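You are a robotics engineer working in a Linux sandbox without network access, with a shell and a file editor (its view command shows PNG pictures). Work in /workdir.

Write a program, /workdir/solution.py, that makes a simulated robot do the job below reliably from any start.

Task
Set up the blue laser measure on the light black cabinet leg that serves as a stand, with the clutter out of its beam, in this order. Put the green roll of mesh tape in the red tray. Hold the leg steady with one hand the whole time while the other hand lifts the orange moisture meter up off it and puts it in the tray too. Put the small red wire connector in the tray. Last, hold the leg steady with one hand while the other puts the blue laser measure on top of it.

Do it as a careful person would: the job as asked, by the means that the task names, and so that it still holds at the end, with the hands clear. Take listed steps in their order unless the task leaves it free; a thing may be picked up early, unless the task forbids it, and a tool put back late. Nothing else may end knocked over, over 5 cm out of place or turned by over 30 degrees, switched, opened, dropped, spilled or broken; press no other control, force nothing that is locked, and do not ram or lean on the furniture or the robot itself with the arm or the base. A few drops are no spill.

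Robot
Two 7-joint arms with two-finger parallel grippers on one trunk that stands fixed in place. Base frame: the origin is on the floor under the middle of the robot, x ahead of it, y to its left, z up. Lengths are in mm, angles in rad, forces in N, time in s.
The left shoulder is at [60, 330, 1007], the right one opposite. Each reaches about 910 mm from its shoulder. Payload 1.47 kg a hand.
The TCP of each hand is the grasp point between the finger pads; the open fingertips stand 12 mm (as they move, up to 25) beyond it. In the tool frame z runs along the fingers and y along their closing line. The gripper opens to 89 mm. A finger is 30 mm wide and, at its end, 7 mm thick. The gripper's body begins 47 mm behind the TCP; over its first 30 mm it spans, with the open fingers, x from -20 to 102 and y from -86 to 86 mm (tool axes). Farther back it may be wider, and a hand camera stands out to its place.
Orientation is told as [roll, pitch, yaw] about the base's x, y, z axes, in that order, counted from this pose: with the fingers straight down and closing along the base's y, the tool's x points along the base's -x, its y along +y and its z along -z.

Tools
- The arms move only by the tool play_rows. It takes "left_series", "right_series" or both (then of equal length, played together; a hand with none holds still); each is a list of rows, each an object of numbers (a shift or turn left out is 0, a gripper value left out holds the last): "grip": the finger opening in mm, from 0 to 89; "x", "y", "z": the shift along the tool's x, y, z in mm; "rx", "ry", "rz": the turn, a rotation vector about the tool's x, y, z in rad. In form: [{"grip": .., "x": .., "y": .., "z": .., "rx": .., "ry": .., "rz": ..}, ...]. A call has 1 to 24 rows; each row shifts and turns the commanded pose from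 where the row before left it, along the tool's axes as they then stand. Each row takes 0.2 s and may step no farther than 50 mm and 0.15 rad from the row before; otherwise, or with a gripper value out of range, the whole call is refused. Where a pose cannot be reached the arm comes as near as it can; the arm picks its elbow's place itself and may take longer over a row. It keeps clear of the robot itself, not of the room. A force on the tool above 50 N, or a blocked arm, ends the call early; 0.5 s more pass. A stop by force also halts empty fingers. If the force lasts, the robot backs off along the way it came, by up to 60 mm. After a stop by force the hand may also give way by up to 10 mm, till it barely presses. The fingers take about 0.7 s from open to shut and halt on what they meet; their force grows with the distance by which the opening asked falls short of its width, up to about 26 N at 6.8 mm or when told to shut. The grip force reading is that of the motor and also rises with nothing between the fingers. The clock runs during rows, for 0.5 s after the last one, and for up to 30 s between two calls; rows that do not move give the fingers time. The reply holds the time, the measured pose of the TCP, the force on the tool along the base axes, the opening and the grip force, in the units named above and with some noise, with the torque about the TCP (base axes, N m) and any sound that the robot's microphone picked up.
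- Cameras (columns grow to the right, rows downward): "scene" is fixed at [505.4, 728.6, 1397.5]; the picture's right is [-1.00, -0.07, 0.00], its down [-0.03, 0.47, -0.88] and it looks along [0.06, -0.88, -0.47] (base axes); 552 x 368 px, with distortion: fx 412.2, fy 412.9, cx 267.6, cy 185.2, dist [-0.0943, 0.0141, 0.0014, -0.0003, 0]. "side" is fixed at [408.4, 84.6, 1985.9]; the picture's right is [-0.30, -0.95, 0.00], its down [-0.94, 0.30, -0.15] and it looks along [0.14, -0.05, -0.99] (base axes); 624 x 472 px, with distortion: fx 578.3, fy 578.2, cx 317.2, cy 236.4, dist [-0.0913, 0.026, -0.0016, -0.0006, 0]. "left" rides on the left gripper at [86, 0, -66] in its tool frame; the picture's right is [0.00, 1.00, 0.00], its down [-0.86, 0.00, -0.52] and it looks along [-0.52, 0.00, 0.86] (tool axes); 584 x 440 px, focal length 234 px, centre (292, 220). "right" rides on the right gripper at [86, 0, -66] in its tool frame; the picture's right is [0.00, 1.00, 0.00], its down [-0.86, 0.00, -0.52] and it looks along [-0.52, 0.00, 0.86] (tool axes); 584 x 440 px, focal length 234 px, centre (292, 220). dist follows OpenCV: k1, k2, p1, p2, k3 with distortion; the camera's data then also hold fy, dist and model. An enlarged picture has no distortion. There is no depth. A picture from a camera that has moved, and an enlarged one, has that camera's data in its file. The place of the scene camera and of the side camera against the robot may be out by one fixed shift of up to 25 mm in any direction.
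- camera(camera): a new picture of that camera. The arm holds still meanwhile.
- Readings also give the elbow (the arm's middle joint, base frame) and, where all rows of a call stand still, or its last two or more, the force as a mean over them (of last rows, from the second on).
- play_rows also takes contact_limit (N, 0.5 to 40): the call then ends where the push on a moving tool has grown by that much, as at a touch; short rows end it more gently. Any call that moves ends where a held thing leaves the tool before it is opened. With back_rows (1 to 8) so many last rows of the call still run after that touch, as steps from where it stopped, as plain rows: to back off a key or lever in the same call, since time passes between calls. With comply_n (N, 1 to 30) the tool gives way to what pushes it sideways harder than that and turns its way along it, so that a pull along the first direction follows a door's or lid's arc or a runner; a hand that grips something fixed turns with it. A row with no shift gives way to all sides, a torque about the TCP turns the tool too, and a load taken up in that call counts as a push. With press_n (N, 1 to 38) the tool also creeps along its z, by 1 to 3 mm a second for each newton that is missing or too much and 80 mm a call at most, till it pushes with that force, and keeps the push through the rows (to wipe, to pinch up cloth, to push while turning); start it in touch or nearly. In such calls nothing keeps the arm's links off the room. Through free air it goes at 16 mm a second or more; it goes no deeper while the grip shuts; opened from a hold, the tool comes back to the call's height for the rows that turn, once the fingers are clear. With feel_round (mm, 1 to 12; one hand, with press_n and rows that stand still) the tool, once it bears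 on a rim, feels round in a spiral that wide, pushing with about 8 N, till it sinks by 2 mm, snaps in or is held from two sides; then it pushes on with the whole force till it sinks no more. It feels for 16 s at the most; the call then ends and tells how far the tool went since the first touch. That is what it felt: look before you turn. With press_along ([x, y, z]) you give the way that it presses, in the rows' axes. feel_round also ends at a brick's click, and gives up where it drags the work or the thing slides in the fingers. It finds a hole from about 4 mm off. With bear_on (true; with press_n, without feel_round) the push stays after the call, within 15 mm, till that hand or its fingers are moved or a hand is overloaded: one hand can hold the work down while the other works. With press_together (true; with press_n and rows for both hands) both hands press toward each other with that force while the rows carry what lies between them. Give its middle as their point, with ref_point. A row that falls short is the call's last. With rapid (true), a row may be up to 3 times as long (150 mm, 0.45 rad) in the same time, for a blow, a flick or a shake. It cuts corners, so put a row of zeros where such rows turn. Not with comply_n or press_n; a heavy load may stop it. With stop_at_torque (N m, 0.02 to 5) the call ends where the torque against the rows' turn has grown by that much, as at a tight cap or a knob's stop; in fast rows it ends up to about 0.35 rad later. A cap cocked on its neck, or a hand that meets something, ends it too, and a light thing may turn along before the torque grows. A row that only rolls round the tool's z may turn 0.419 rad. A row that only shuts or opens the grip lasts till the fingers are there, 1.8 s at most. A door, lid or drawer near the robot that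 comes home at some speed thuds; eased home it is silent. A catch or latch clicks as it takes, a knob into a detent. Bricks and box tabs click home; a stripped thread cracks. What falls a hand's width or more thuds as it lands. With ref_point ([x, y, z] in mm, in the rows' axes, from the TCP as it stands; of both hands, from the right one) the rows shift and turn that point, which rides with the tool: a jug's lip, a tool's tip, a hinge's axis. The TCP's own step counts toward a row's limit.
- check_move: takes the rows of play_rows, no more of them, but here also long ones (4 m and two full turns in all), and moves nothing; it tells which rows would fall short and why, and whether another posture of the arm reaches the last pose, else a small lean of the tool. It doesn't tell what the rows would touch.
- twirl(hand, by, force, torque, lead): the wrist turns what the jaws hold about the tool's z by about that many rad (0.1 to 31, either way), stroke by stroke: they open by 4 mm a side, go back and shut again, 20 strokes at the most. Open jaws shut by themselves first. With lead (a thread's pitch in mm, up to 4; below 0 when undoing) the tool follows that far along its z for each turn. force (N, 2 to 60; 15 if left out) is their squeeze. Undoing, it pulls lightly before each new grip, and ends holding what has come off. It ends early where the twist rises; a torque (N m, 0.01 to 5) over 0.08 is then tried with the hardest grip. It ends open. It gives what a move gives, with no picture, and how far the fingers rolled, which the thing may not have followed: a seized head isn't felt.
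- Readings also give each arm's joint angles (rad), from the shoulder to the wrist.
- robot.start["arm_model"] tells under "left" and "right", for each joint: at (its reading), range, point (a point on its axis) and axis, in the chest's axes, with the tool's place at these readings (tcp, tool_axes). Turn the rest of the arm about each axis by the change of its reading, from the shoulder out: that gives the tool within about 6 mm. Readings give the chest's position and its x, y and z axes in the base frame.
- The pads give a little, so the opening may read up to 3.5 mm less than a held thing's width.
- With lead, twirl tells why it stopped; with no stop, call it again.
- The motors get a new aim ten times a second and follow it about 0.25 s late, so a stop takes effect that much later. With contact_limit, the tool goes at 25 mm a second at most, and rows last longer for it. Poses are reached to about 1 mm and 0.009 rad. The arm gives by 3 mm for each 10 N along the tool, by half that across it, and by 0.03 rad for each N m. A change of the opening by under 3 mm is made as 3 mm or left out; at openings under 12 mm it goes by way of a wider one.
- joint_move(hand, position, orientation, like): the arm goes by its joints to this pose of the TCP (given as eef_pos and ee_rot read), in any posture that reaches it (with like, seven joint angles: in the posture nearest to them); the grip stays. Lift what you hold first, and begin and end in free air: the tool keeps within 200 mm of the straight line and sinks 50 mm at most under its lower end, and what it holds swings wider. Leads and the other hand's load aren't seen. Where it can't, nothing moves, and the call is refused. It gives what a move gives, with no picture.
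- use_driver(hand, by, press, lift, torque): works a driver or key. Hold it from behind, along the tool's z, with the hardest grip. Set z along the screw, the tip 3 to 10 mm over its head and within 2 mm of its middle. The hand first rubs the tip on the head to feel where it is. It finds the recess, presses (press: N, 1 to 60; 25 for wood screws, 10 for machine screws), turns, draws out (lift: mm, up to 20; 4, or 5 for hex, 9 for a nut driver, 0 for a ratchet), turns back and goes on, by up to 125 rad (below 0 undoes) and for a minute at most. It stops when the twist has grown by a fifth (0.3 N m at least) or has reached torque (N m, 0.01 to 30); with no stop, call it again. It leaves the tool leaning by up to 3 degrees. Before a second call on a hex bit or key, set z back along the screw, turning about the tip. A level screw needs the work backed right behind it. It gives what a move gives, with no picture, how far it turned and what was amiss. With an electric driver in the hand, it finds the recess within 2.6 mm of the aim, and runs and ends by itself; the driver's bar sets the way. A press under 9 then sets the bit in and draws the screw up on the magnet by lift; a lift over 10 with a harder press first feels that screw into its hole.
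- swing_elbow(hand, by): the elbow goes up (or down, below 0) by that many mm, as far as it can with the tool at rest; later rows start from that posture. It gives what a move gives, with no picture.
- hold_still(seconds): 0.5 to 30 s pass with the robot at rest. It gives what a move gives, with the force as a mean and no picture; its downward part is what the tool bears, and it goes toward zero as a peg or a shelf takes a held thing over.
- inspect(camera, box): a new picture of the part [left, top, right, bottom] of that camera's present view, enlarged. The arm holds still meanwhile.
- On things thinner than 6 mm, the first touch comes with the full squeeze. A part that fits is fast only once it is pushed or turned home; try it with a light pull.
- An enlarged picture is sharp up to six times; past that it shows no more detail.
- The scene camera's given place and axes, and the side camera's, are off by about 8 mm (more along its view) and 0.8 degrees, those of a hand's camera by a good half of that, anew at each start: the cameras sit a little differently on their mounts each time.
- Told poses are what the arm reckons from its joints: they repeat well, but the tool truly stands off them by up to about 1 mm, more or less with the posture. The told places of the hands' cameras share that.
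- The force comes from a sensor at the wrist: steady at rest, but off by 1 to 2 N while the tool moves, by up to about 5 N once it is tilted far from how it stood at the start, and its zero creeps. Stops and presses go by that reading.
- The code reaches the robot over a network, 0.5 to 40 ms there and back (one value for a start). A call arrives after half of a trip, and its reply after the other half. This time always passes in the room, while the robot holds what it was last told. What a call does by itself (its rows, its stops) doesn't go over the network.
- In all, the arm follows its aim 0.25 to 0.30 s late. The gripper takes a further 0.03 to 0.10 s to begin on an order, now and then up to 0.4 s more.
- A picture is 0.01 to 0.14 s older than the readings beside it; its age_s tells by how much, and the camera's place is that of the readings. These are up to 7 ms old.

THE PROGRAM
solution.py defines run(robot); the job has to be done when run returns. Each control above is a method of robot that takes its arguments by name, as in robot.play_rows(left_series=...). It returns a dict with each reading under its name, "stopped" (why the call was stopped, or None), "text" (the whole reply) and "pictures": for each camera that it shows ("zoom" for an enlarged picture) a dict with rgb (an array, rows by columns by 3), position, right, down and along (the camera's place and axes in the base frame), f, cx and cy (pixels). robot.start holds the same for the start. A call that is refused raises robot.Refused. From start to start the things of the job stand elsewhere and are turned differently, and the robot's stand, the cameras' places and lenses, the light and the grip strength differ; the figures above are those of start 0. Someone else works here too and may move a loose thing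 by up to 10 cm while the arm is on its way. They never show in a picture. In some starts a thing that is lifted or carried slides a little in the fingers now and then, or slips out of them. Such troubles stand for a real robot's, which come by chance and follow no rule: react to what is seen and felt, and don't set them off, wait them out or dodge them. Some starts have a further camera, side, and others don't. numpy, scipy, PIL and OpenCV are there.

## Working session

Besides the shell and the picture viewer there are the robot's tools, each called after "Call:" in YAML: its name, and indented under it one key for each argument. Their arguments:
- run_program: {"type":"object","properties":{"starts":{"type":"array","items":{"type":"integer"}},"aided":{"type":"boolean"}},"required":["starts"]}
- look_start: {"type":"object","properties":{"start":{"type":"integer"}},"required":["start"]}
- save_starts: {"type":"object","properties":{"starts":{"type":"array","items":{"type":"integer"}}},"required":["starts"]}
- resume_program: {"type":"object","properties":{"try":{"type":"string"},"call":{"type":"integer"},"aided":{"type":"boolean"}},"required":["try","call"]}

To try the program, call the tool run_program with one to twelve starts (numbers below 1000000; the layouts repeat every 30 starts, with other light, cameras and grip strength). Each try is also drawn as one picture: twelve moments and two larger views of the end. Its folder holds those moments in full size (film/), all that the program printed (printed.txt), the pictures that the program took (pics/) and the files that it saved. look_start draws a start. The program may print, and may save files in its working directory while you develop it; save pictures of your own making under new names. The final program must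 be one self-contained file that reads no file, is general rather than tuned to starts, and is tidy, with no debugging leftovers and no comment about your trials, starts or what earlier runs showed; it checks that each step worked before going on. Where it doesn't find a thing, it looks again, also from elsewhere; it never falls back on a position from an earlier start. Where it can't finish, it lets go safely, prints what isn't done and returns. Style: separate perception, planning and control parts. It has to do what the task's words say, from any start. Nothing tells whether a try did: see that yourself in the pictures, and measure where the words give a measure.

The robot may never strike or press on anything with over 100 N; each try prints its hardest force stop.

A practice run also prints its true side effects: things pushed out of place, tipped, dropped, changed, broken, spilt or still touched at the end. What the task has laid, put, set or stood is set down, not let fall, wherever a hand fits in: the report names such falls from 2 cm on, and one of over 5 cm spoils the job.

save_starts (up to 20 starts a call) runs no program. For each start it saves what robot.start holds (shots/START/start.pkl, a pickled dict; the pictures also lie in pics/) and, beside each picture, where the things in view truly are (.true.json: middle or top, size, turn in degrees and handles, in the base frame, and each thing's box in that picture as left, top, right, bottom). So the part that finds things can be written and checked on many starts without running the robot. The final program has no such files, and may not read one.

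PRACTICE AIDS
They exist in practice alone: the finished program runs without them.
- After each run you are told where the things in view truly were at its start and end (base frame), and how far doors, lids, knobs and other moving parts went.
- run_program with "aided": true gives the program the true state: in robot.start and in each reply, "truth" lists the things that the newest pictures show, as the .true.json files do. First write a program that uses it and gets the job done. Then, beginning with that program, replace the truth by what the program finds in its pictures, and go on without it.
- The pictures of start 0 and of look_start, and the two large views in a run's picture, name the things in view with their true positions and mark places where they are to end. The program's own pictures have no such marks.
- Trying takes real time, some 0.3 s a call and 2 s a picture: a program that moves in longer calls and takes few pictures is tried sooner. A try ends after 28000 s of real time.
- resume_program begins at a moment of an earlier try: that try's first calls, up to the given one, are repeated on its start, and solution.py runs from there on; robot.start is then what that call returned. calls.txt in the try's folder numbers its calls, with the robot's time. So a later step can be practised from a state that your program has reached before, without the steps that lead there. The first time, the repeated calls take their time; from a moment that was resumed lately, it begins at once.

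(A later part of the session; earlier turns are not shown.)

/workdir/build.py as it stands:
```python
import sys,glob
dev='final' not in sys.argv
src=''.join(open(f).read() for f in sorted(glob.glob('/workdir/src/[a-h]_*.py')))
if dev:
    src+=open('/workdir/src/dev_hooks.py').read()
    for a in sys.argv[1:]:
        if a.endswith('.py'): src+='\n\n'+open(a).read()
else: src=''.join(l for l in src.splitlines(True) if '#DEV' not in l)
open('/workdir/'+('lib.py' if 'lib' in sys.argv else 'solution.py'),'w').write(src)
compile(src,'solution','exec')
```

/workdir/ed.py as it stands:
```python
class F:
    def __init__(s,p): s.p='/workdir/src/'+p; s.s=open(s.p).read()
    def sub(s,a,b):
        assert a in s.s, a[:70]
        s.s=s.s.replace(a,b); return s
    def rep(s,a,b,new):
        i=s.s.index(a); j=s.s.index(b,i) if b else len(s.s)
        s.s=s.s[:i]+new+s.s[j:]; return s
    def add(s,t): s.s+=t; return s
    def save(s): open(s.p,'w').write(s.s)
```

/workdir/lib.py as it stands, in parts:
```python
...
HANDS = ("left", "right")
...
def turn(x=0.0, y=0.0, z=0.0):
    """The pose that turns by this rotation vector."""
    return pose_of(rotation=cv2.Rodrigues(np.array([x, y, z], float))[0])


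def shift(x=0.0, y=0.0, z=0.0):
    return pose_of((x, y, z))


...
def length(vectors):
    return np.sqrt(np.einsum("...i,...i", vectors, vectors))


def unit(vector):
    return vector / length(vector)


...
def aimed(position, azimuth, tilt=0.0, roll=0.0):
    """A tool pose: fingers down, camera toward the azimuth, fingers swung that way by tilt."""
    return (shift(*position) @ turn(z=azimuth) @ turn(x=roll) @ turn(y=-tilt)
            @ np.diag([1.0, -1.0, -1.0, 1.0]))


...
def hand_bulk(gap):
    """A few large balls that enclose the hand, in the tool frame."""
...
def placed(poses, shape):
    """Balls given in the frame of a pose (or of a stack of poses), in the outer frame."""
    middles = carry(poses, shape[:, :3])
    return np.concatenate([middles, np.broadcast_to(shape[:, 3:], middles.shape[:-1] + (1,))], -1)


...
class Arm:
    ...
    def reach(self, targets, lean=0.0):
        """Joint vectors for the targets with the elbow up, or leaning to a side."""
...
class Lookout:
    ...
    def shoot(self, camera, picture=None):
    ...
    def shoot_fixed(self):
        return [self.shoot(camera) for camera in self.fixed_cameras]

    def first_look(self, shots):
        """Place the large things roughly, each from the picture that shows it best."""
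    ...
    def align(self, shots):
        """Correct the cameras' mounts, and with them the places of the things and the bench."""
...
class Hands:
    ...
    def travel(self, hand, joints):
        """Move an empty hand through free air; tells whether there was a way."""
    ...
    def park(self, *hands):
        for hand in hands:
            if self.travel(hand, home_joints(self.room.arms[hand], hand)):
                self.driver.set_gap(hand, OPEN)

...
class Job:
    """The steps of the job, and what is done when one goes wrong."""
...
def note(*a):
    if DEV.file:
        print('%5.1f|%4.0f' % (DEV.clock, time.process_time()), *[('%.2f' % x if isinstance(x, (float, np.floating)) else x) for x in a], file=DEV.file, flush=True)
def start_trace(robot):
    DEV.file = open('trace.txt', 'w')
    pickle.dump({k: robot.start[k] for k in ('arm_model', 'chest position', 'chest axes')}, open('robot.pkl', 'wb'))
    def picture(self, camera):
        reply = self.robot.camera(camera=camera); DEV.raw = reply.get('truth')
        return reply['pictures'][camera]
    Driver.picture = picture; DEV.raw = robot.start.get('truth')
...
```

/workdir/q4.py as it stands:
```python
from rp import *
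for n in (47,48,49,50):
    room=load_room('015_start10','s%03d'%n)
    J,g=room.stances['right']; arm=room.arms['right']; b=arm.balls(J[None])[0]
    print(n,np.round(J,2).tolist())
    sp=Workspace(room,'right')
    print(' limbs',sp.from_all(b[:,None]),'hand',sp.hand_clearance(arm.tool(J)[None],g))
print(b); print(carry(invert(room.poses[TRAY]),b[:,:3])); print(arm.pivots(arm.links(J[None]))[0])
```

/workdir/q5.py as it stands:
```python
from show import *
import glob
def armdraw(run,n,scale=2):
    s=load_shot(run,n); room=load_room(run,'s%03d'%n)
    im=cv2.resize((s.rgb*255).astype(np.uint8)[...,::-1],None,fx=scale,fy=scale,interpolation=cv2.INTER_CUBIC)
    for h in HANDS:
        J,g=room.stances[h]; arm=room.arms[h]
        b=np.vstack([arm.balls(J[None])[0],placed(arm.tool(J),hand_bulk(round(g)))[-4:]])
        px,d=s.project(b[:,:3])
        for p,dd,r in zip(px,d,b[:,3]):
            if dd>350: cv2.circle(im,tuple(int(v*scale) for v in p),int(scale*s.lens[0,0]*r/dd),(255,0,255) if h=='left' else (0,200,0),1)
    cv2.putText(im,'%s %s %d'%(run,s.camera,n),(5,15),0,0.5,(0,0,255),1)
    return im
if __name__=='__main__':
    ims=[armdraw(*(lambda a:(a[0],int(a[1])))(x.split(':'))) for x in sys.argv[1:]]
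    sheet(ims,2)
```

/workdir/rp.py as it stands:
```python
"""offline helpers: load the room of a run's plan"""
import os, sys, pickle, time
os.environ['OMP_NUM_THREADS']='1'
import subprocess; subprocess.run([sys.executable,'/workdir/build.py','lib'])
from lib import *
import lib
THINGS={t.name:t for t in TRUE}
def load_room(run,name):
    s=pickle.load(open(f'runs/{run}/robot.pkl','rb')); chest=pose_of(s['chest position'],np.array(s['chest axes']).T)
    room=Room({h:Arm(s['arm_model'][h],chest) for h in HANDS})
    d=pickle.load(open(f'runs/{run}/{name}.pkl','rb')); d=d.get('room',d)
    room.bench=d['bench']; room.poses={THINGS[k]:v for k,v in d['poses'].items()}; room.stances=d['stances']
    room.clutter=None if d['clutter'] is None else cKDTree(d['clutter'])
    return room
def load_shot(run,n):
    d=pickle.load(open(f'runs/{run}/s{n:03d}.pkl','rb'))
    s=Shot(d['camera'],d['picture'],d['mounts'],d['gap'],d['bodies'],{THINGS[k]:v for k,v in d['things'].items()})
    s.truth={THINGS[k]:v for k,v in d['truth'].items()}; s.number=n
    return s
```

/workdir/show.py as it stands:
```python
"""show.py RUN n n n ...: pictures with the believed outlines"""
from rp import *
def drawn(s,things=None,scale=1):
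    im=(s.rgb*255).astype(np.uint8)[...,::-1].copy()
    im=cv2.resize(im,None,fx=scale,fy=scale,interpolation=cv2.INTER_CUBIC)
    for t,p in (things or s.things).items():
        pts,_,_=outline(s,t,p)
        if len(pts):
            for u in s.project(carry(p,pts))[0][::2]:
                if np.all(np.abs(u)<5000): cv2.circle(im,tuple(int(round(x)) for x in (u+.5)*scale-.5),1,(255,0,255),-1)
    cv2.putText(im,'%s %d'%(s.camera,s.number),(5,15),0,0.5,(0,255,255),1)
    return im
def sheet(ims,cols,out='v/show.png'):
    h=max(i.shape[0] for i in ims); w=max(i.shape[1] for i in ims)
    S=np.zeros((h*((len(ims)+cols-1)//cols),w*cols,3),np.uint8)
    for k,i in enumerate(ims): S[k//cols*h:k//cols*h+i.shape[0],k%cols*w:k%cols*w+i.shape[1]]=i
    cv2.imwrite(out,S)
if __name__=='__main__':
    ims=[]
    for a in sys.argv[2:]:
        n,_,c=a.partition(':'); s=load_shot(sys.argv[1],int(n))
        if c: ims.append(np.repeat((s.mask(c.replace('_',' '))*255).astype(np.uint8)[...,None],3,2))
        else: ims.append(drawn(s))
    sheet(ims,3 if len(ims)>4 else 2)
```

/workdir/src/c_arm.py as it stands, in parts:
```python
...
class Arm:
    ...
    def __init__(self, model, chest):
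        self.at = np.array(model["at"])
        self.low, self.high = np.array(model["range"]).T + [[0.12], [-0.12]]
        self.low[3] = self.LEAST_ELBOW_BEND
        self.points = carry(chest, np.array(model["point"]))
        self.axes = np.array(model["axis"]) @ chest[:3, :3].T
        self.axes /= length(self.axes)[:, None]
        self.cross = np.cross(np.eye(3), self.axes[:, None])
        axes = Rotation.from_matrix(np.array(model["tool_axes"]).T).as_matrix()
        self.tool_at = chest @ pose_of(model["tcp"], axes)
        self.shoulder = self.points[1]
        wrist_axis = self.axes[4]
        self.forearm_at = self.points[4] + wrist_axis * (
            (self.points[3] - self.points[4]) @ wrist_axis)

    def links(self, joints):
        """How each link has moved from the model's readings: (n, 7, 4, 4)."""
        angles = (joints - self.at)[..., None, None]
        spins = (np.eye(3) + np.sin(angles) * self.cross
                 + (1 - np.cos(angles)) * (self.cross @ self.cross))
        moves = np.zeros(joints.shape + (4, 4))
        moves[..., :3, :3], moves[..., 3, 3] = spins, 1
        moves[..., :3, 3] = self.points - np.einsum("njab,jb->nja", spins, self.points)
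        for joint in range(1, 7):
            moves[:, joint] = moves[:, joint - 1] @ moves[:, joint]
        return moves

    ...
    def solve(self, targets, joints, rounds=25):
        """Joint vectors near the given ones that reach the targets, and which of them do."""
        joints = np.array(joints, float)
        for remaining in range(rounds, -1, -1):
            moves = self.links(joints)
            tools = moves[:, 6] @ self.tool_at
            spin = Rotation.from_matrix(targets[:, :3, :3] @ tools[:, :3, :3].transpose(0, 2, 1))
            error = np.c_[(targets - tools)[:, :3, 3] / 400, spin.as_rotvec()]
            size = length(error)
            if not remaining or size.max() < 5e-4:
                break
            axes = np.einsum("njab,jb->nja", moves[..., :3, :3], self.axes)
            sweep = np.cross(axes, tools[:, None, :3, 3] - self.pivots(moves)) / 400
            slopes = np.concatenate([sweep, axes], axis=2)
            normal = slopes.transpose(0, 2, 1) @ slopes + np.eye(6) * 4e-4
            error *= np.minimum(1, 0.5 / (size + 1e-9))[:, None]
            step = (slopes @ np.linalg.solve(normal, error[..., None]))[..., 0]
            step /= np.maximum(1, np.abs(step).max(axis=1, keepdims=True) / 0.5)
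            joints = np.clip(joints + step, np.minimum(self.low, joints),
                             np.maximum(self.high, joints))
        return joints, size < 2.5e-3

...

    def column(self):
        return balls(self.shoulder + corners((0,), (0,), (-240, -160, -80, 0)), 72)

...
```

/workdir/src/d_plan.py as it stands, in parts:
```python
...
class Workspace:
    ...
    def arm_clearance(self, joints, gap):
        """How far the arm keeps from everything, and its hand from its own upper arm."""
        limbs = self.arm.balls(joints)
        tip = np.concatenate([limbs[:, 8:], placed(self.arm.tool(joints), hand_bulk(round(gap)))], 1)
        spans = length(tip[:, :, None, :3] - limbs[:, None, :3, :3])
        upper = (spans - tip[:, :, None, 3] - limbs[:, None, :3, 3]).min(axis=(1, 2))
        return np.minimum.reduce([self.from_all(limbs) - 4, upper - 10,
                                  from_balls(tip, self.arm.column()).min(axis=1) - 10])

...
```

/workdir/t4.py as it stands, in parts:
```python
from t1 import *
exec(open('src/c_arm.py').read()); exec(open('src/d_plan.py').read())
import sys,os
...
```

View /workdir/v/show.png

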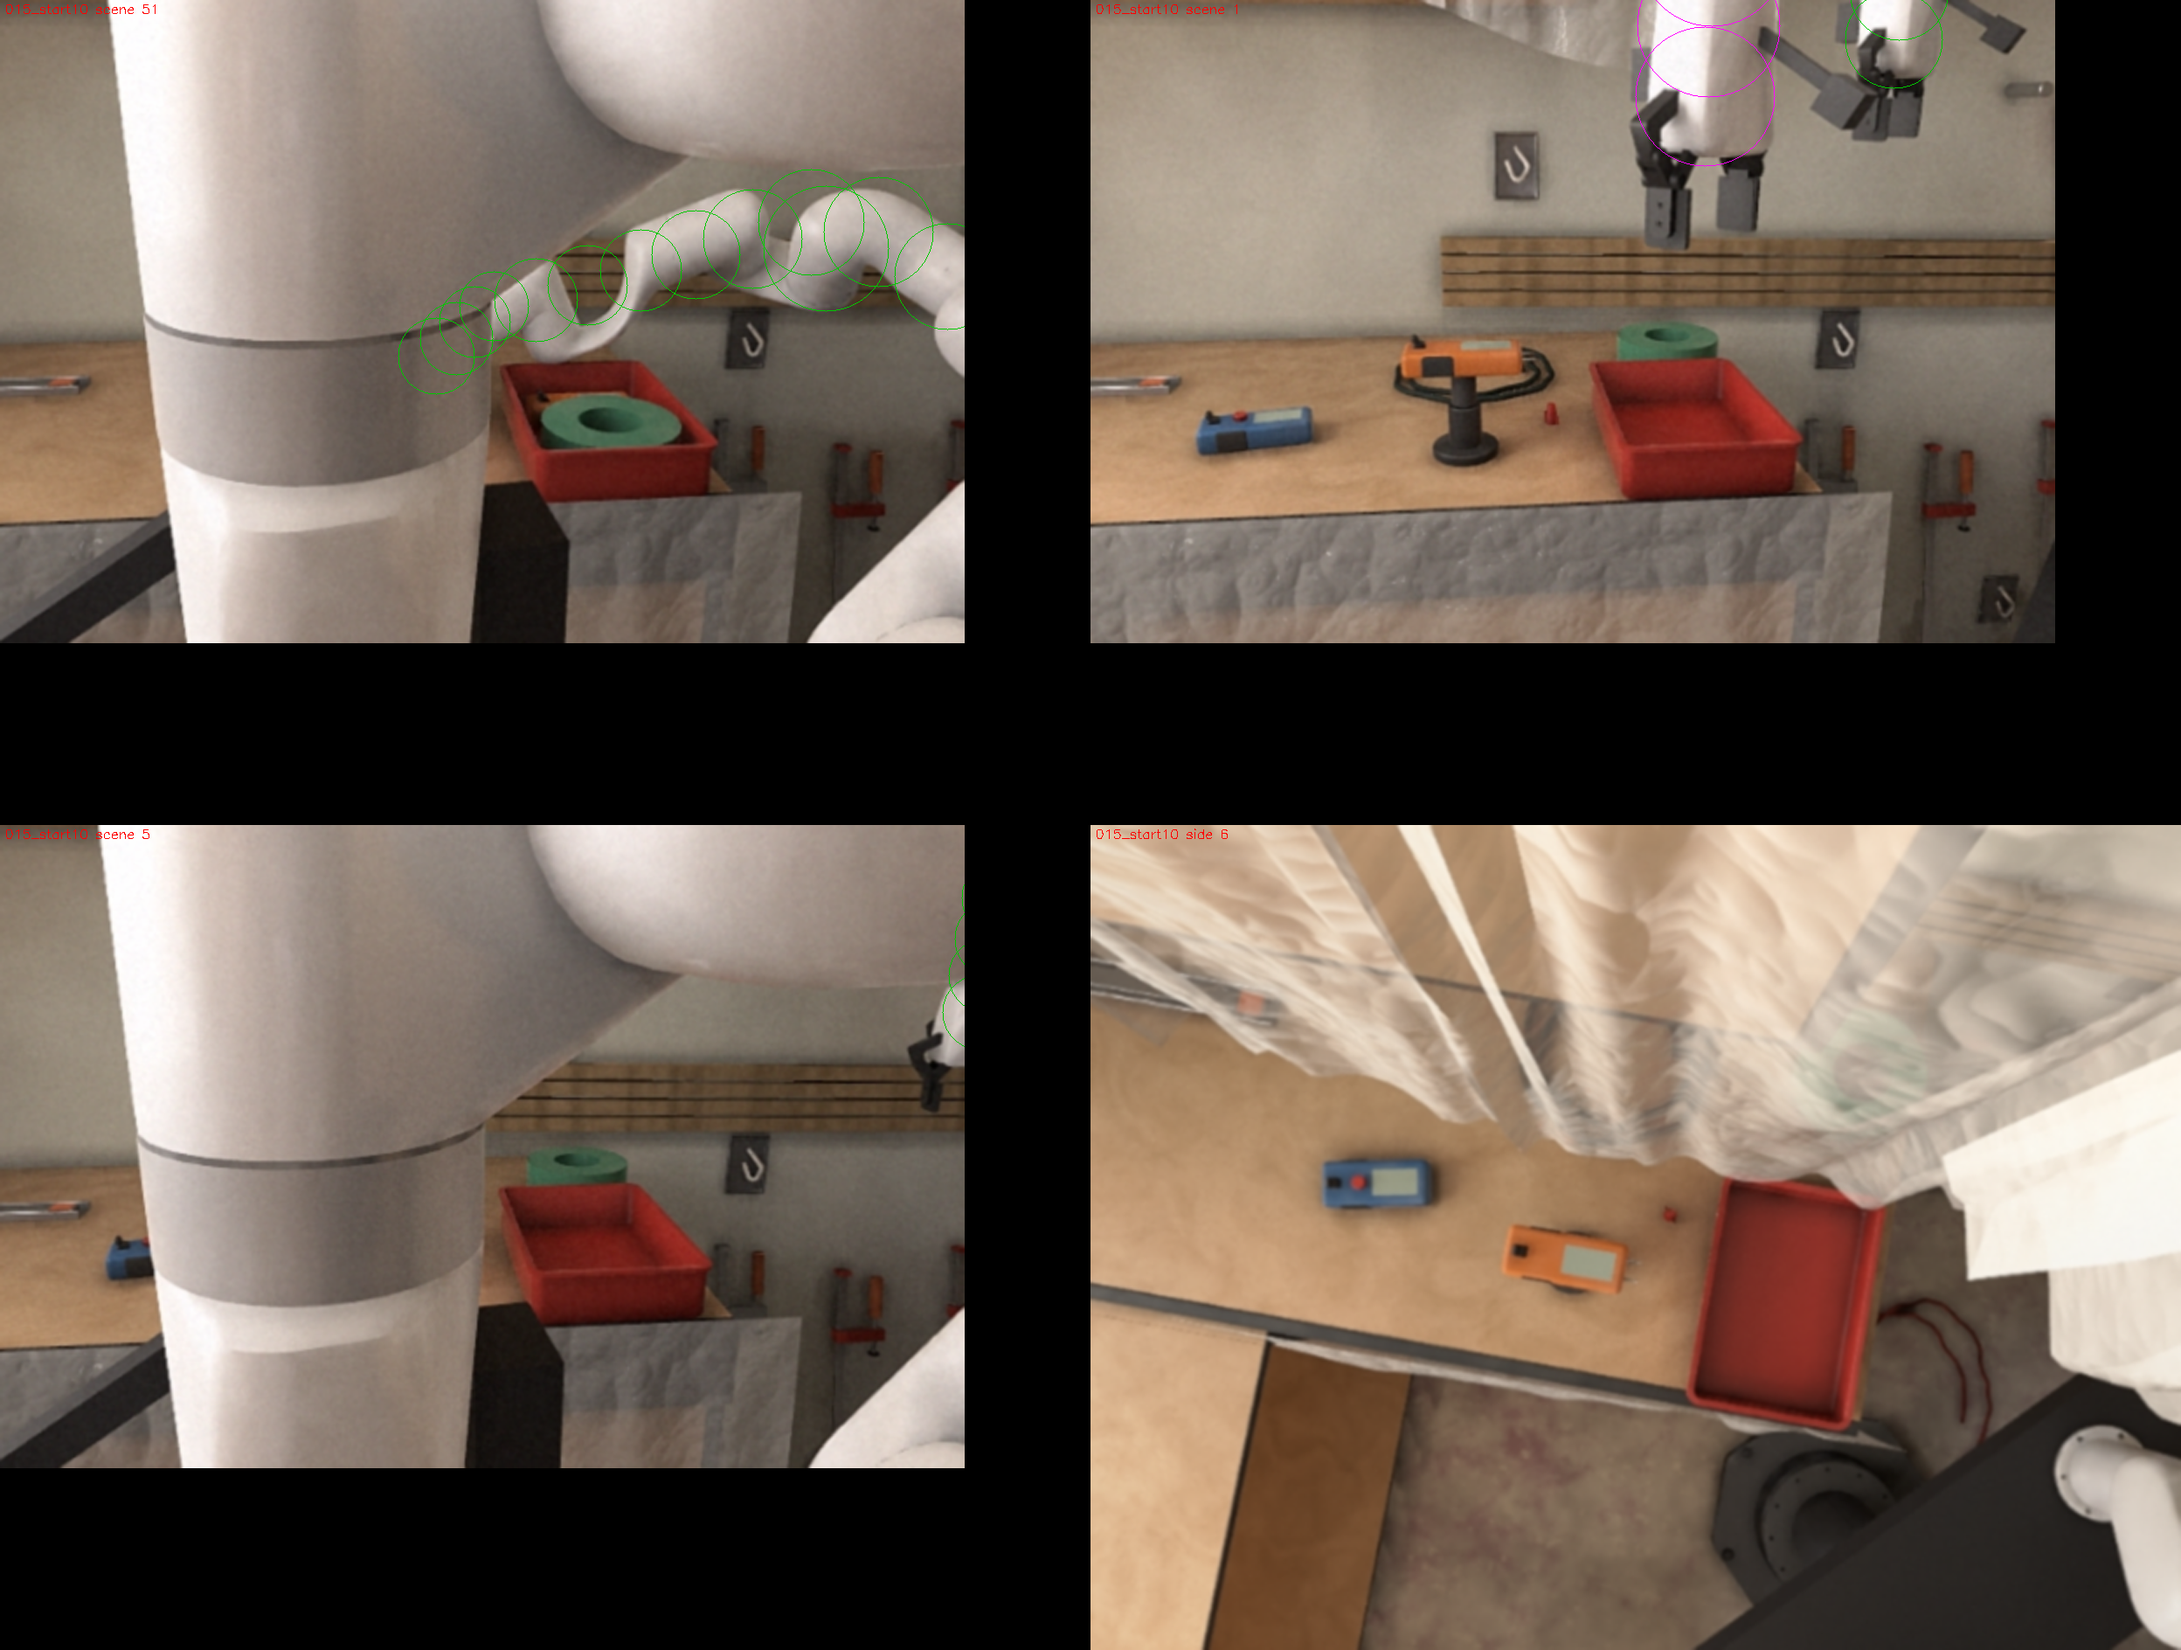

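```bash
cd /workdir; cat > x_arm.py <<'E'
def run(robot):
    start_trace(robot)
    job = Job(robot)
    d, lo, room = job.driver, job.lookout, job.room
    shots = [lo.shoot(*pair) for pair in d.readings["pictures"].items()]
    lo.first_look(shots); lo.align(shots)
    job.hands.park(*HANDS)
    for hand in HANDS:
        arm = room.arms[hand]; sg = 1 if hand == 'left' else -1
        for az, tilt in ((-0.9 * sg, 0.9),):
            tool = shift(*arm.shoulder) @ turn(z=az) @ aimed((560, 0, 80), 0, tilt)
            j, ok = arm.reach(tool[None])
            note(hand, ok, job.hands.travel(hand, j[0]))
            lo.shoot_fixed()
        job.hands.park(hand)
E
python build.py x_arm.py
```

```text
(no output)
```

Call:
run_program:
  starts: [0]
  aided: true

```text
start 0: the program ran to its end; ended at 24 s after 14 calls; force stops 0; side effects: none; picture: runs/018_start0/film.png
truly, at the start (base frame, mm): mesh tape middle [691.0, -322.0, 915.0], turned -83.0 degrees; punch list tray top [529.0, -105.0, 894.0], turned -45.0 degrees; cabinet leg middle [706.0, 72.0, 940.0], turned -135.0 degrees; moisture meter middle [700.0, 67.0, 1004.0], turned -135.0 degrees; wire connector middle [601.0, 47.0, 903.0], turned 110.0 degrees; laser measure middle [735.0, 214.0, 905.0], turned -9.0 degrees; moisture meter power switch middle [741.0, 108.0, 1025.0], turned to -0.0 degrees (shut 0.0, open 50.0); punch list tray middle [529.0, -105.0, 920.0], turned -45.0 degrees
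truly, at the end (base frame, mm): mesh tape middle [691.0, -322.0, 915.0], turned -83.0 degrees; punch list tray top [529.0, -105.0, 894.0], turned -45.0 degrees; cabinet leg middle [706.0, 72.0, 940.0], turned -135.0 degrees; moisture meter middle [700.0, 67.0, 1004.0], turned -135.0 degrees; wire connector middle [601.0, 47.0, 903.0], turned 110.0 degrees; laser measure middle [735.0, 214.0, 905.0], turned -9.0 degrees
truly, parts that move: moisture meter power switch turns from 0 (shut) to 50 (open) degrees: -0 at the start, -0 to -0 on the way, -0 at the end; laser measure power switch turns from 0 (shut) to 50 (open) degrees: 0 at the start, 0 to 0 on the way, 0 at the end; laser measure measure key slides from 0 (shut) to 4 (open) mm: -0 at the start, -0 to -0 on the way, -0 at the end
```

```bash
cd /workdir; cut -c1-150 runs/018_start0/trace.txt; sed -i 's/def armdraw(run,n,scale=2)/def armdraw(run,n,scale=1.4)/; s/if dd>350/if dd>250/' q5.py; python q5.py 018_start0:5 018_start0:6 018_start0:7 018_start0:8
```

```text
  0.0|   1 bench [291.5 -39.7] -135.00 {'scene': array([-4.3,  6.9,  0.4, -0.3, -0.5,  0.9]), 'right': array([-0.5, -1.6, -3.2,  0.2, -0.7, -0.1]), 'l
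  4.5|   1   > l joint 0 [ 221.7  533.6 1057.4] F [ 0.2 -0.5  0.7] g 88.80  dq 0.03  
  8.0|   1   > r joint 0 [ 221.7 -534.1 1056.7] F [0.2 0.2 0.2] g 88.80  dq 0.03  
  9.7|   1   > l joint 0 [ 459.8  329.6 1056.8] F [0.3 0.  0.9] g 88.80  dq 0.01  
 11.6|   1   > l joint 0 [ 407.9 -108.9 1087. ] F [1.1 0.7 2.1] g 88.80  dq 0.02  
 11.6|   1 left [ True] True
 14.2|   2   > l joint 0 [ 459.7  329.8 1057.2] F [ 0.4 -0.5  0.5] g 88.80  dq 0.00  
 16.0|   2   > l joint 0 [ 221.8  532.9 1057.6] F [ 0.2 -0.1  0.4] g 88.80  dq 0.03  
 17.7|   2   > r joint 0 [ 459.9 -330.  1057.7] F [0.  0.3 0. ] g 88.80  dq 0.01  
 19.4|   2   > r joint 0 [ 408.1  109.1 1087.6] F [0.6 0.4 0. ] g 88.80  dq 0.02  
 19.4|   2 right [ True] True
 22.0|   2   > r joint 0 [ 460.2 -329.9 1057.4] F [0.  0.3 0. ] g 88.80  dq 0.00  
 23.7|   2   > r joint 0 [ 222.4 -533.6 1057.4] F [0.2 0.  0.2] g 88.80  dq 0.03  
```

View /workdir/v/show.png

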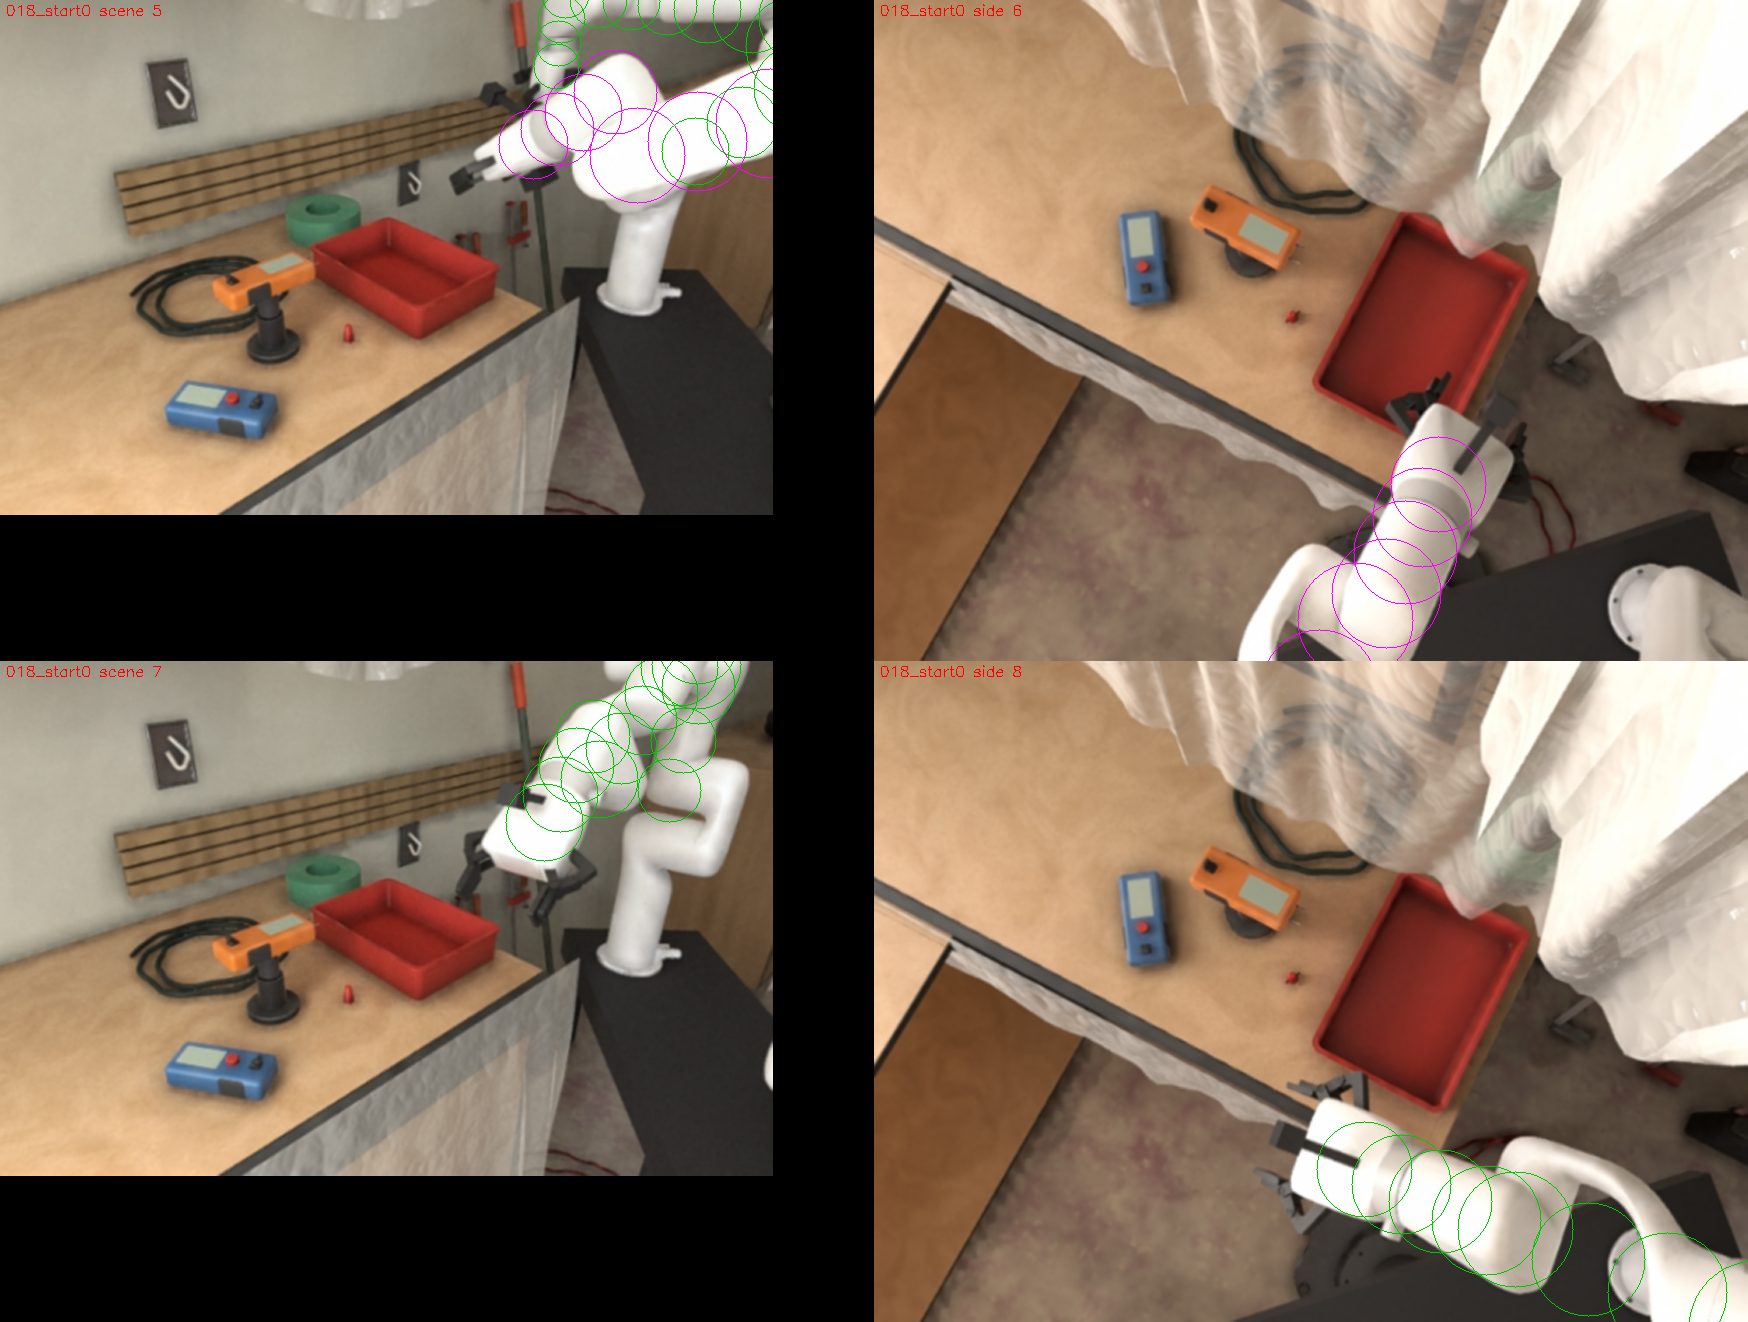

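```bash
cd /workdir; python - <<'E'
from ed import F
f=F('c_arm.py')
f.rep('''        wrist_axis = self.axes[4]
''','''    def links(self''','''        self.limbs, self.carriers = self.model_limbs()

    def model_limbs(self):
        """Balls round the limbs at the model's readings, and the link that carries each.

        The upper arm bows toward the other arm, and the forearm's end away from it.
        """
        mirror = np.sign(self.axes[0, 2])
        upper, forearm = unit(self.points[2] - self.shoulder), self.axes[4]
        forearm = forearm * np.sign(forearm @ (self.points[4] - self.points[3]))
        limbs = [
            (1, self.shoulder, upper, 1, [(0, 105, 58), (75, 115, 52), (150, 105, 52),
                                          (165, 40, 52), (200, 0, 56)]),
            (2, self.points[2], upper, 3, [(-20, 0, 58)]),
            (2, self.points[3], upper, 3, [(0, -10, 56), (0, -60, 56)]),
            (3, self.points[4], forearm, 3, [(-335, -65, 50), (-330, 0, 52), (-270, 0, 52)]),
            (4, self.points[4], forearm, 5, [(-210, 0, 50), (-160, -25, 48), (-110, -62, 40),
                                             (-55, -80, 40), (0, -62, 54), (0, 0, 55)])]
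        rows = [(*(origin + along * way + mirror * aside * self.axes[joint]), radius, link)
                for link, origin, way, joint, members in limbs for along, aside, radius in members]
        return np.array(rows)[:, :4], np.array(rows)[:, 4].astype(int)

''')
f.rep('''        moves = self.links(joints)
        _, _, upper''','''    def column''','''        moves = self.links(joints)[:, self.carriers]
        middles = np.einsum("njab,jb->nja", moves[..., :3, :3], self.limbs[:, :3]) + moves[..., :3, 3]
        return np.concatenate([middles, np.tile(self.limbs[:, 3:], (len(joints), 1, 1))], axis=2)

''').save()
E
cat > x_arm.py <<'E'
def run(robot):
    start_trace(robot)
    job = Job(robot)
    d, lo, room = job.driver, job.lookout, job.room
    shots = [lo.shoot(*pair) for pair in d.readings["pictures"].items()]
    lo.first_look(shots); lo.align(shots)
    job.hands.park(*HANDS)
    arm = room.arms['left']
    j, ok = arm.reach(aimed((300, 150, 1200), -1.7, 1.75)[None]); note(ok, job.hands.travel('left', j[0]))
    arm = room.arms['right']
    for az, r, h, tilt, lean in ((0, 400, 80, 0.6, 0), (0, 600, 80, 1.1, -1.0), (0, 600, 80, 1.1, 1.0), (0.9, 300, 50, 0.2, 0), (-1.2, 400, 50, 0.6, 0)):
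        tool = shift(*arm.shoulder) @ turn(z=az) @ aimed((r, 0, h), 0, tilt)
        j, ok = arm.reach(tool[None], lean)
        note(ok, job.hands.travel('right', j[0]))
        lo.shoot('left')
E
python build.py x_arm.py
```

```text
(no output)
```

Call:
run_program:
  starts: [0]
  aided: true

```text
start 0: the program ran to its end; ended at 21 s after 14 calls; force stops 0; side effects: none; picture: runs/019_start0/film.png
truly, at the start (base frame, mm): mesh tape middle [691.0, -322.0, 915.0], turned -83.0 degrees; punch list tray top [529.0, -105.0, 894.0], turned -45.0 degrees; cabinet leg middle [706.0, 72.0, 940.0], turned -135.0 degrees; moisture meter middle [700.0, 67.0, 1004.0], turned -135.0 degrees; wire connector middle [601.0, 47.0, 903.0], turned 110.0 degrees; laser measure middle [735.0, 214.0, 905.0], turned -9.0 degrees; moisture meter power switch middle [741.0, 108.0, 1025.0], turned to -0.0 degrees (shut 0.0, open 50.0); punch list tray middle [529.0, -105.0, 920.0], turned -45.0 degrees
truly, at the end (base frame, mm): mesh tape middle [691.0, -322.0, 915.0], turned -83.0 degrees; punch list tray top [529.0, -105.0, 894.0], turned -45.0 degrees; cabinet leg middle [706.0, 72.0, 940.0], turned -135.0 degrees; moisture meter middle [700.0, 67.0, 1004.0], turned -135.0 degrees; wire connector middle [601.0, 47.0, 903.0], turned 110.0 degrees; laser measure middle [735.0, 214.0, 905.0], turned -9.0 degrees
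truly, parts that move: moisture meter power switch turns from 0 (shut) to 50 (open) degrees: -0 at the start, -0 to -0 on the way, -0 at the end
```

```bash
cd /workdir; grep -v "> " runs/019_start0/trace.txt | cut -c1-80; sed -i 's/scale=1.4/scale=1/; s/sheet(ims,2)/sheet(ims,3)/; s/if dd>250/if dd>150 and h!=s.camera/' q5.py; python q5.py 019_start0:5 019_start0:6 019_start0:7 019_start0:8 019_start0:9 018_start0:6 018_start0:7 018_start0:8 015_start10:51
```

```text
  0.0|   2 bench [291.5 -39.7] -135.00 {'scene': array([-4.3,  6.9,  0.4, -0.3, 
 10.8|   2 [ True] True
 12.5|   2 [ True] True
 14.3|   2 [ True] True
 15.2|   2 [ True] True
 17.6|   2 [ True] True
 21.5|   2 [ True] True
```

View /workdir/v/show.png

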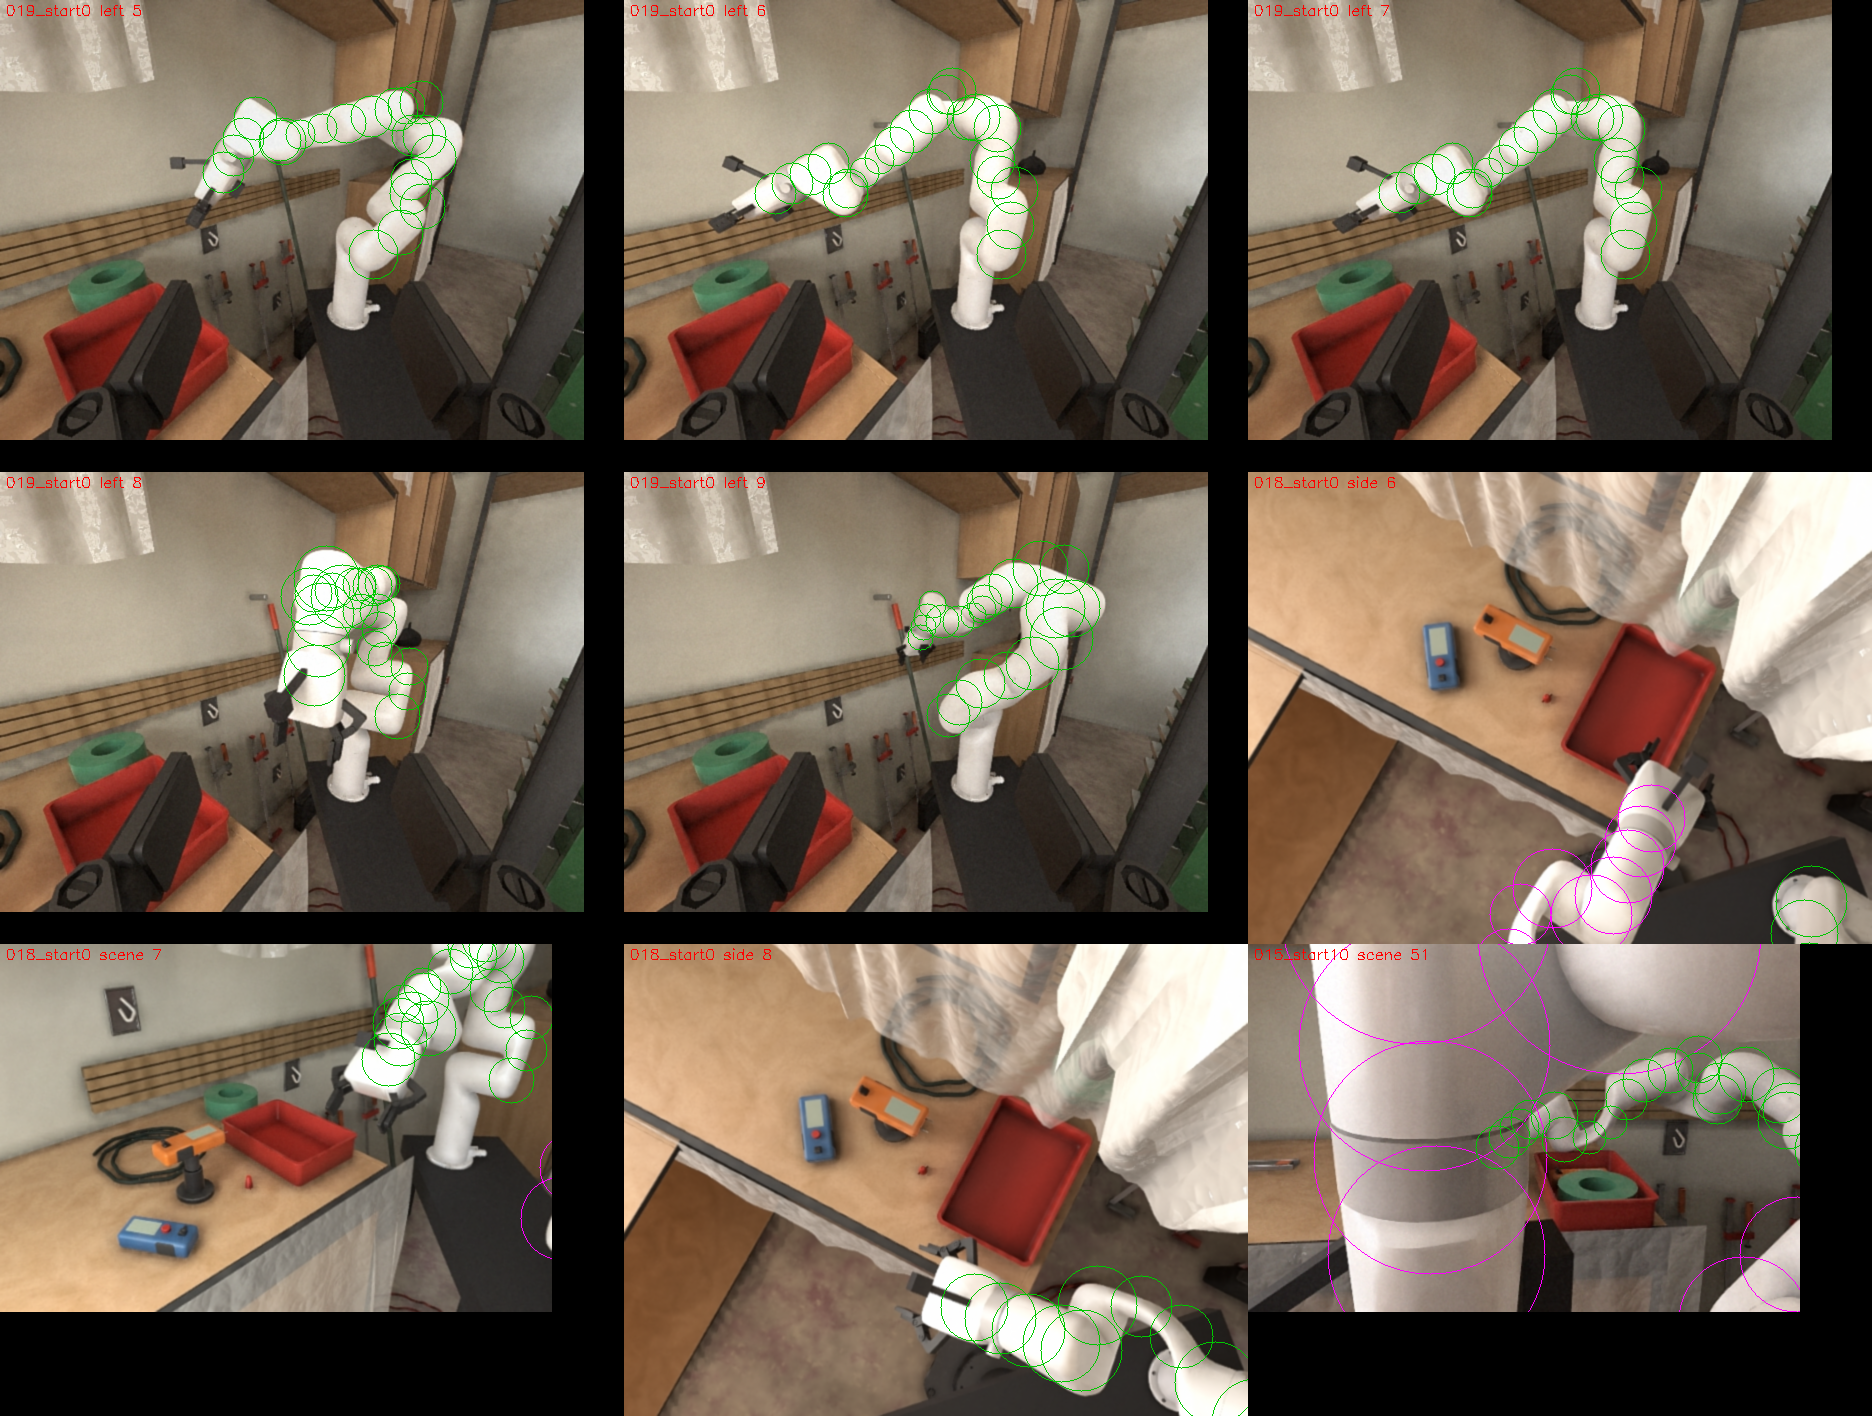

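```bash
cd /workdir; python - <<'E'
from ed import F
f=F('c_arm.py')
f.rep('''        limbs = [
''','''        rows = [(*''','''        limbs = [
            (1, self.shoulder, upper, 1, [(0, 105, 56), (70, 115, 50), (130, 105, 52),
                                          (140, 30, 52), (200, 0, 54)]),
            (2, self.points[2], upper, 3, [(-15, 10, 60)]),
            (2, self.points[3], upper, 3, [(0, 35, 54), (0, -45, 54)]),
            (3, self.points[4], forearm, 3, [(-310, -45, 48), (-295, 0, 52), (-250, 0, 50)]),
            (4, self.points[4], forearm, 5, [(-205, 0, 48), (-160, -25, 46), (-110, -62, 38),
                                             (-55, -78, 36), (0, -60, 52), (0, 0, 54)])]
''').save()
f=F('d_plan.py')
f.sub('''        tip = np.concatenate([limbs[:, 8:], placed(self.arm.tool(joints), hand_bulk(round(gap)))], 1)
        spans = length(tip[:, :, None, :3] - limbs[:, None, :3, :3])
        upper = (spans - tip[:, :, None, 3] - limbs[:, None, :3, 3]).min(axis=(1, 2))
''','''        hand = placed(self.arm.tool(joints), hand_bulk(round(gap)))
        tip = np.concatenate([limbs[:, -2:], hand], axis=1)
        spans = length(tip[:, :, None, :3] - limbs[:, None, :5, :3])
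        upper = (spans - tip[:, :, None, 3] - limbs[:, None, :5, 3]).min(axis=(1, 2))
''').save()
E
python q4.py | head -8 | grep limbs
```

```text
 limbs [25.  25.  25.  25.  25.  25.  25.  25.  25.  25.  25.  25.  25.  25.  14.3  2.3 25. ] hand [8.6]
 limbs [ 25.   25.   25.   25.   25.   25.   25.   25.   25.   25.   25.   25.   25.   25.   -6.2 -25.   25. ] hand [11.9]
 limbs [ 25.   25.   25.   25.   25.   25.   25.   25.   25.   25.   25.   25.   25.   25.   -7.8 -27.5  24.7] hand [-0.9]
 limbs [ 25.   25.   25.   25.   25.   25.   25.   25.   25.   25.   25.   25.   25.   25.   -7.8 -27.5  24.7] hand [-1.3]
```

```bash
cd /workdir; grep "> " runs/019_start0/trace.txt | cut -c1-140; python - <<'E'
from rp import *
for n in (6,7):
    room=load_room('019_start0','s%03d'%n); print(np.round(room.stances['right'][0],2).tolist())
arm=room.arms['right']
for lean in (-1,1):
    tool = shift(*arm.shoulder) @ aimed((600, 0, 80), 0, 1.1); print(np.round(arm.reach(tool[None],lean)[0],2).tolist())
E
grep -h " dq " runs/015*/trace.txt | sed 's/.* dq \([0-9.]*\).*/\1/' | sort -n | tail -20 | tr '\n' ' '
```

```text
  4.6|   2   > l joint 0 [ 221.5  533.3 1057.3] F [-0.1 -0.3  0.6] g 88.80  dq 0.03  
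  7.9|   2   > r joint 0 [ 221.4 -534.5 1057.1] F [-0.1  0.2  0. ] g 88.80  dq 0.03  
 10.8|   2   > l joint 0 [ 299.6  150.1 1200.5] F [2.6 1.6 1.9] g 88.80  dq 0.93  
 12.5|   2   > r joint 0 [ 459.9 -330.2 1087.6] F [-0.1  0.3 -0.3] g 88.80  dq 0.01  
 14.3|   2   > r joint 0 [ 659.8 -330.1 1087.2] F [-0.2  0.1 -0.4] g 88.80  dq 0.04  
 15.2|   2   > r joint 0 [ 659.5 -330.4 1087. ] F [ 0.  -0.2 -0.1] g 88.80  dq 0.12  
 17.6|   2   > r joint 0 [ 246.3  -95.5 1057.3] F [0.3 0.3 0. ] g 88.80  dq 0.02  
 19.4|   2   > r joint 0 [ 359.8 -330.7 1032.3] F [0.2 0.1 0.2] g 88.80  dq 0.00  
 21.5|   2   > r joint 0 [ 204.4 -702.9 1057.3] F [ 0.  -0.3  0.1] g 88.80  dq 0.02  
[0.08, -0.05, -0.08, 2.35, -0.0, -0.25, 0.0]
[0.08, -0.05, -0.08, 2.35, -0.0, -0.26, 0.0]
[[0.04, -0.05, -0.04, 2.35, 0.02, -0.26, -0.02]]
[[-0.04, -0.05, 0.04, 2.35, -0.02, -0.26, 0.02]]
0.09 0.09 0.09 0.09 0.09 0.11 0.11 0.12 0.12 0.13 0.13 0.14 0.15 0.15 0.16 0.16 0.18 0.18 0.19 0.24 
```

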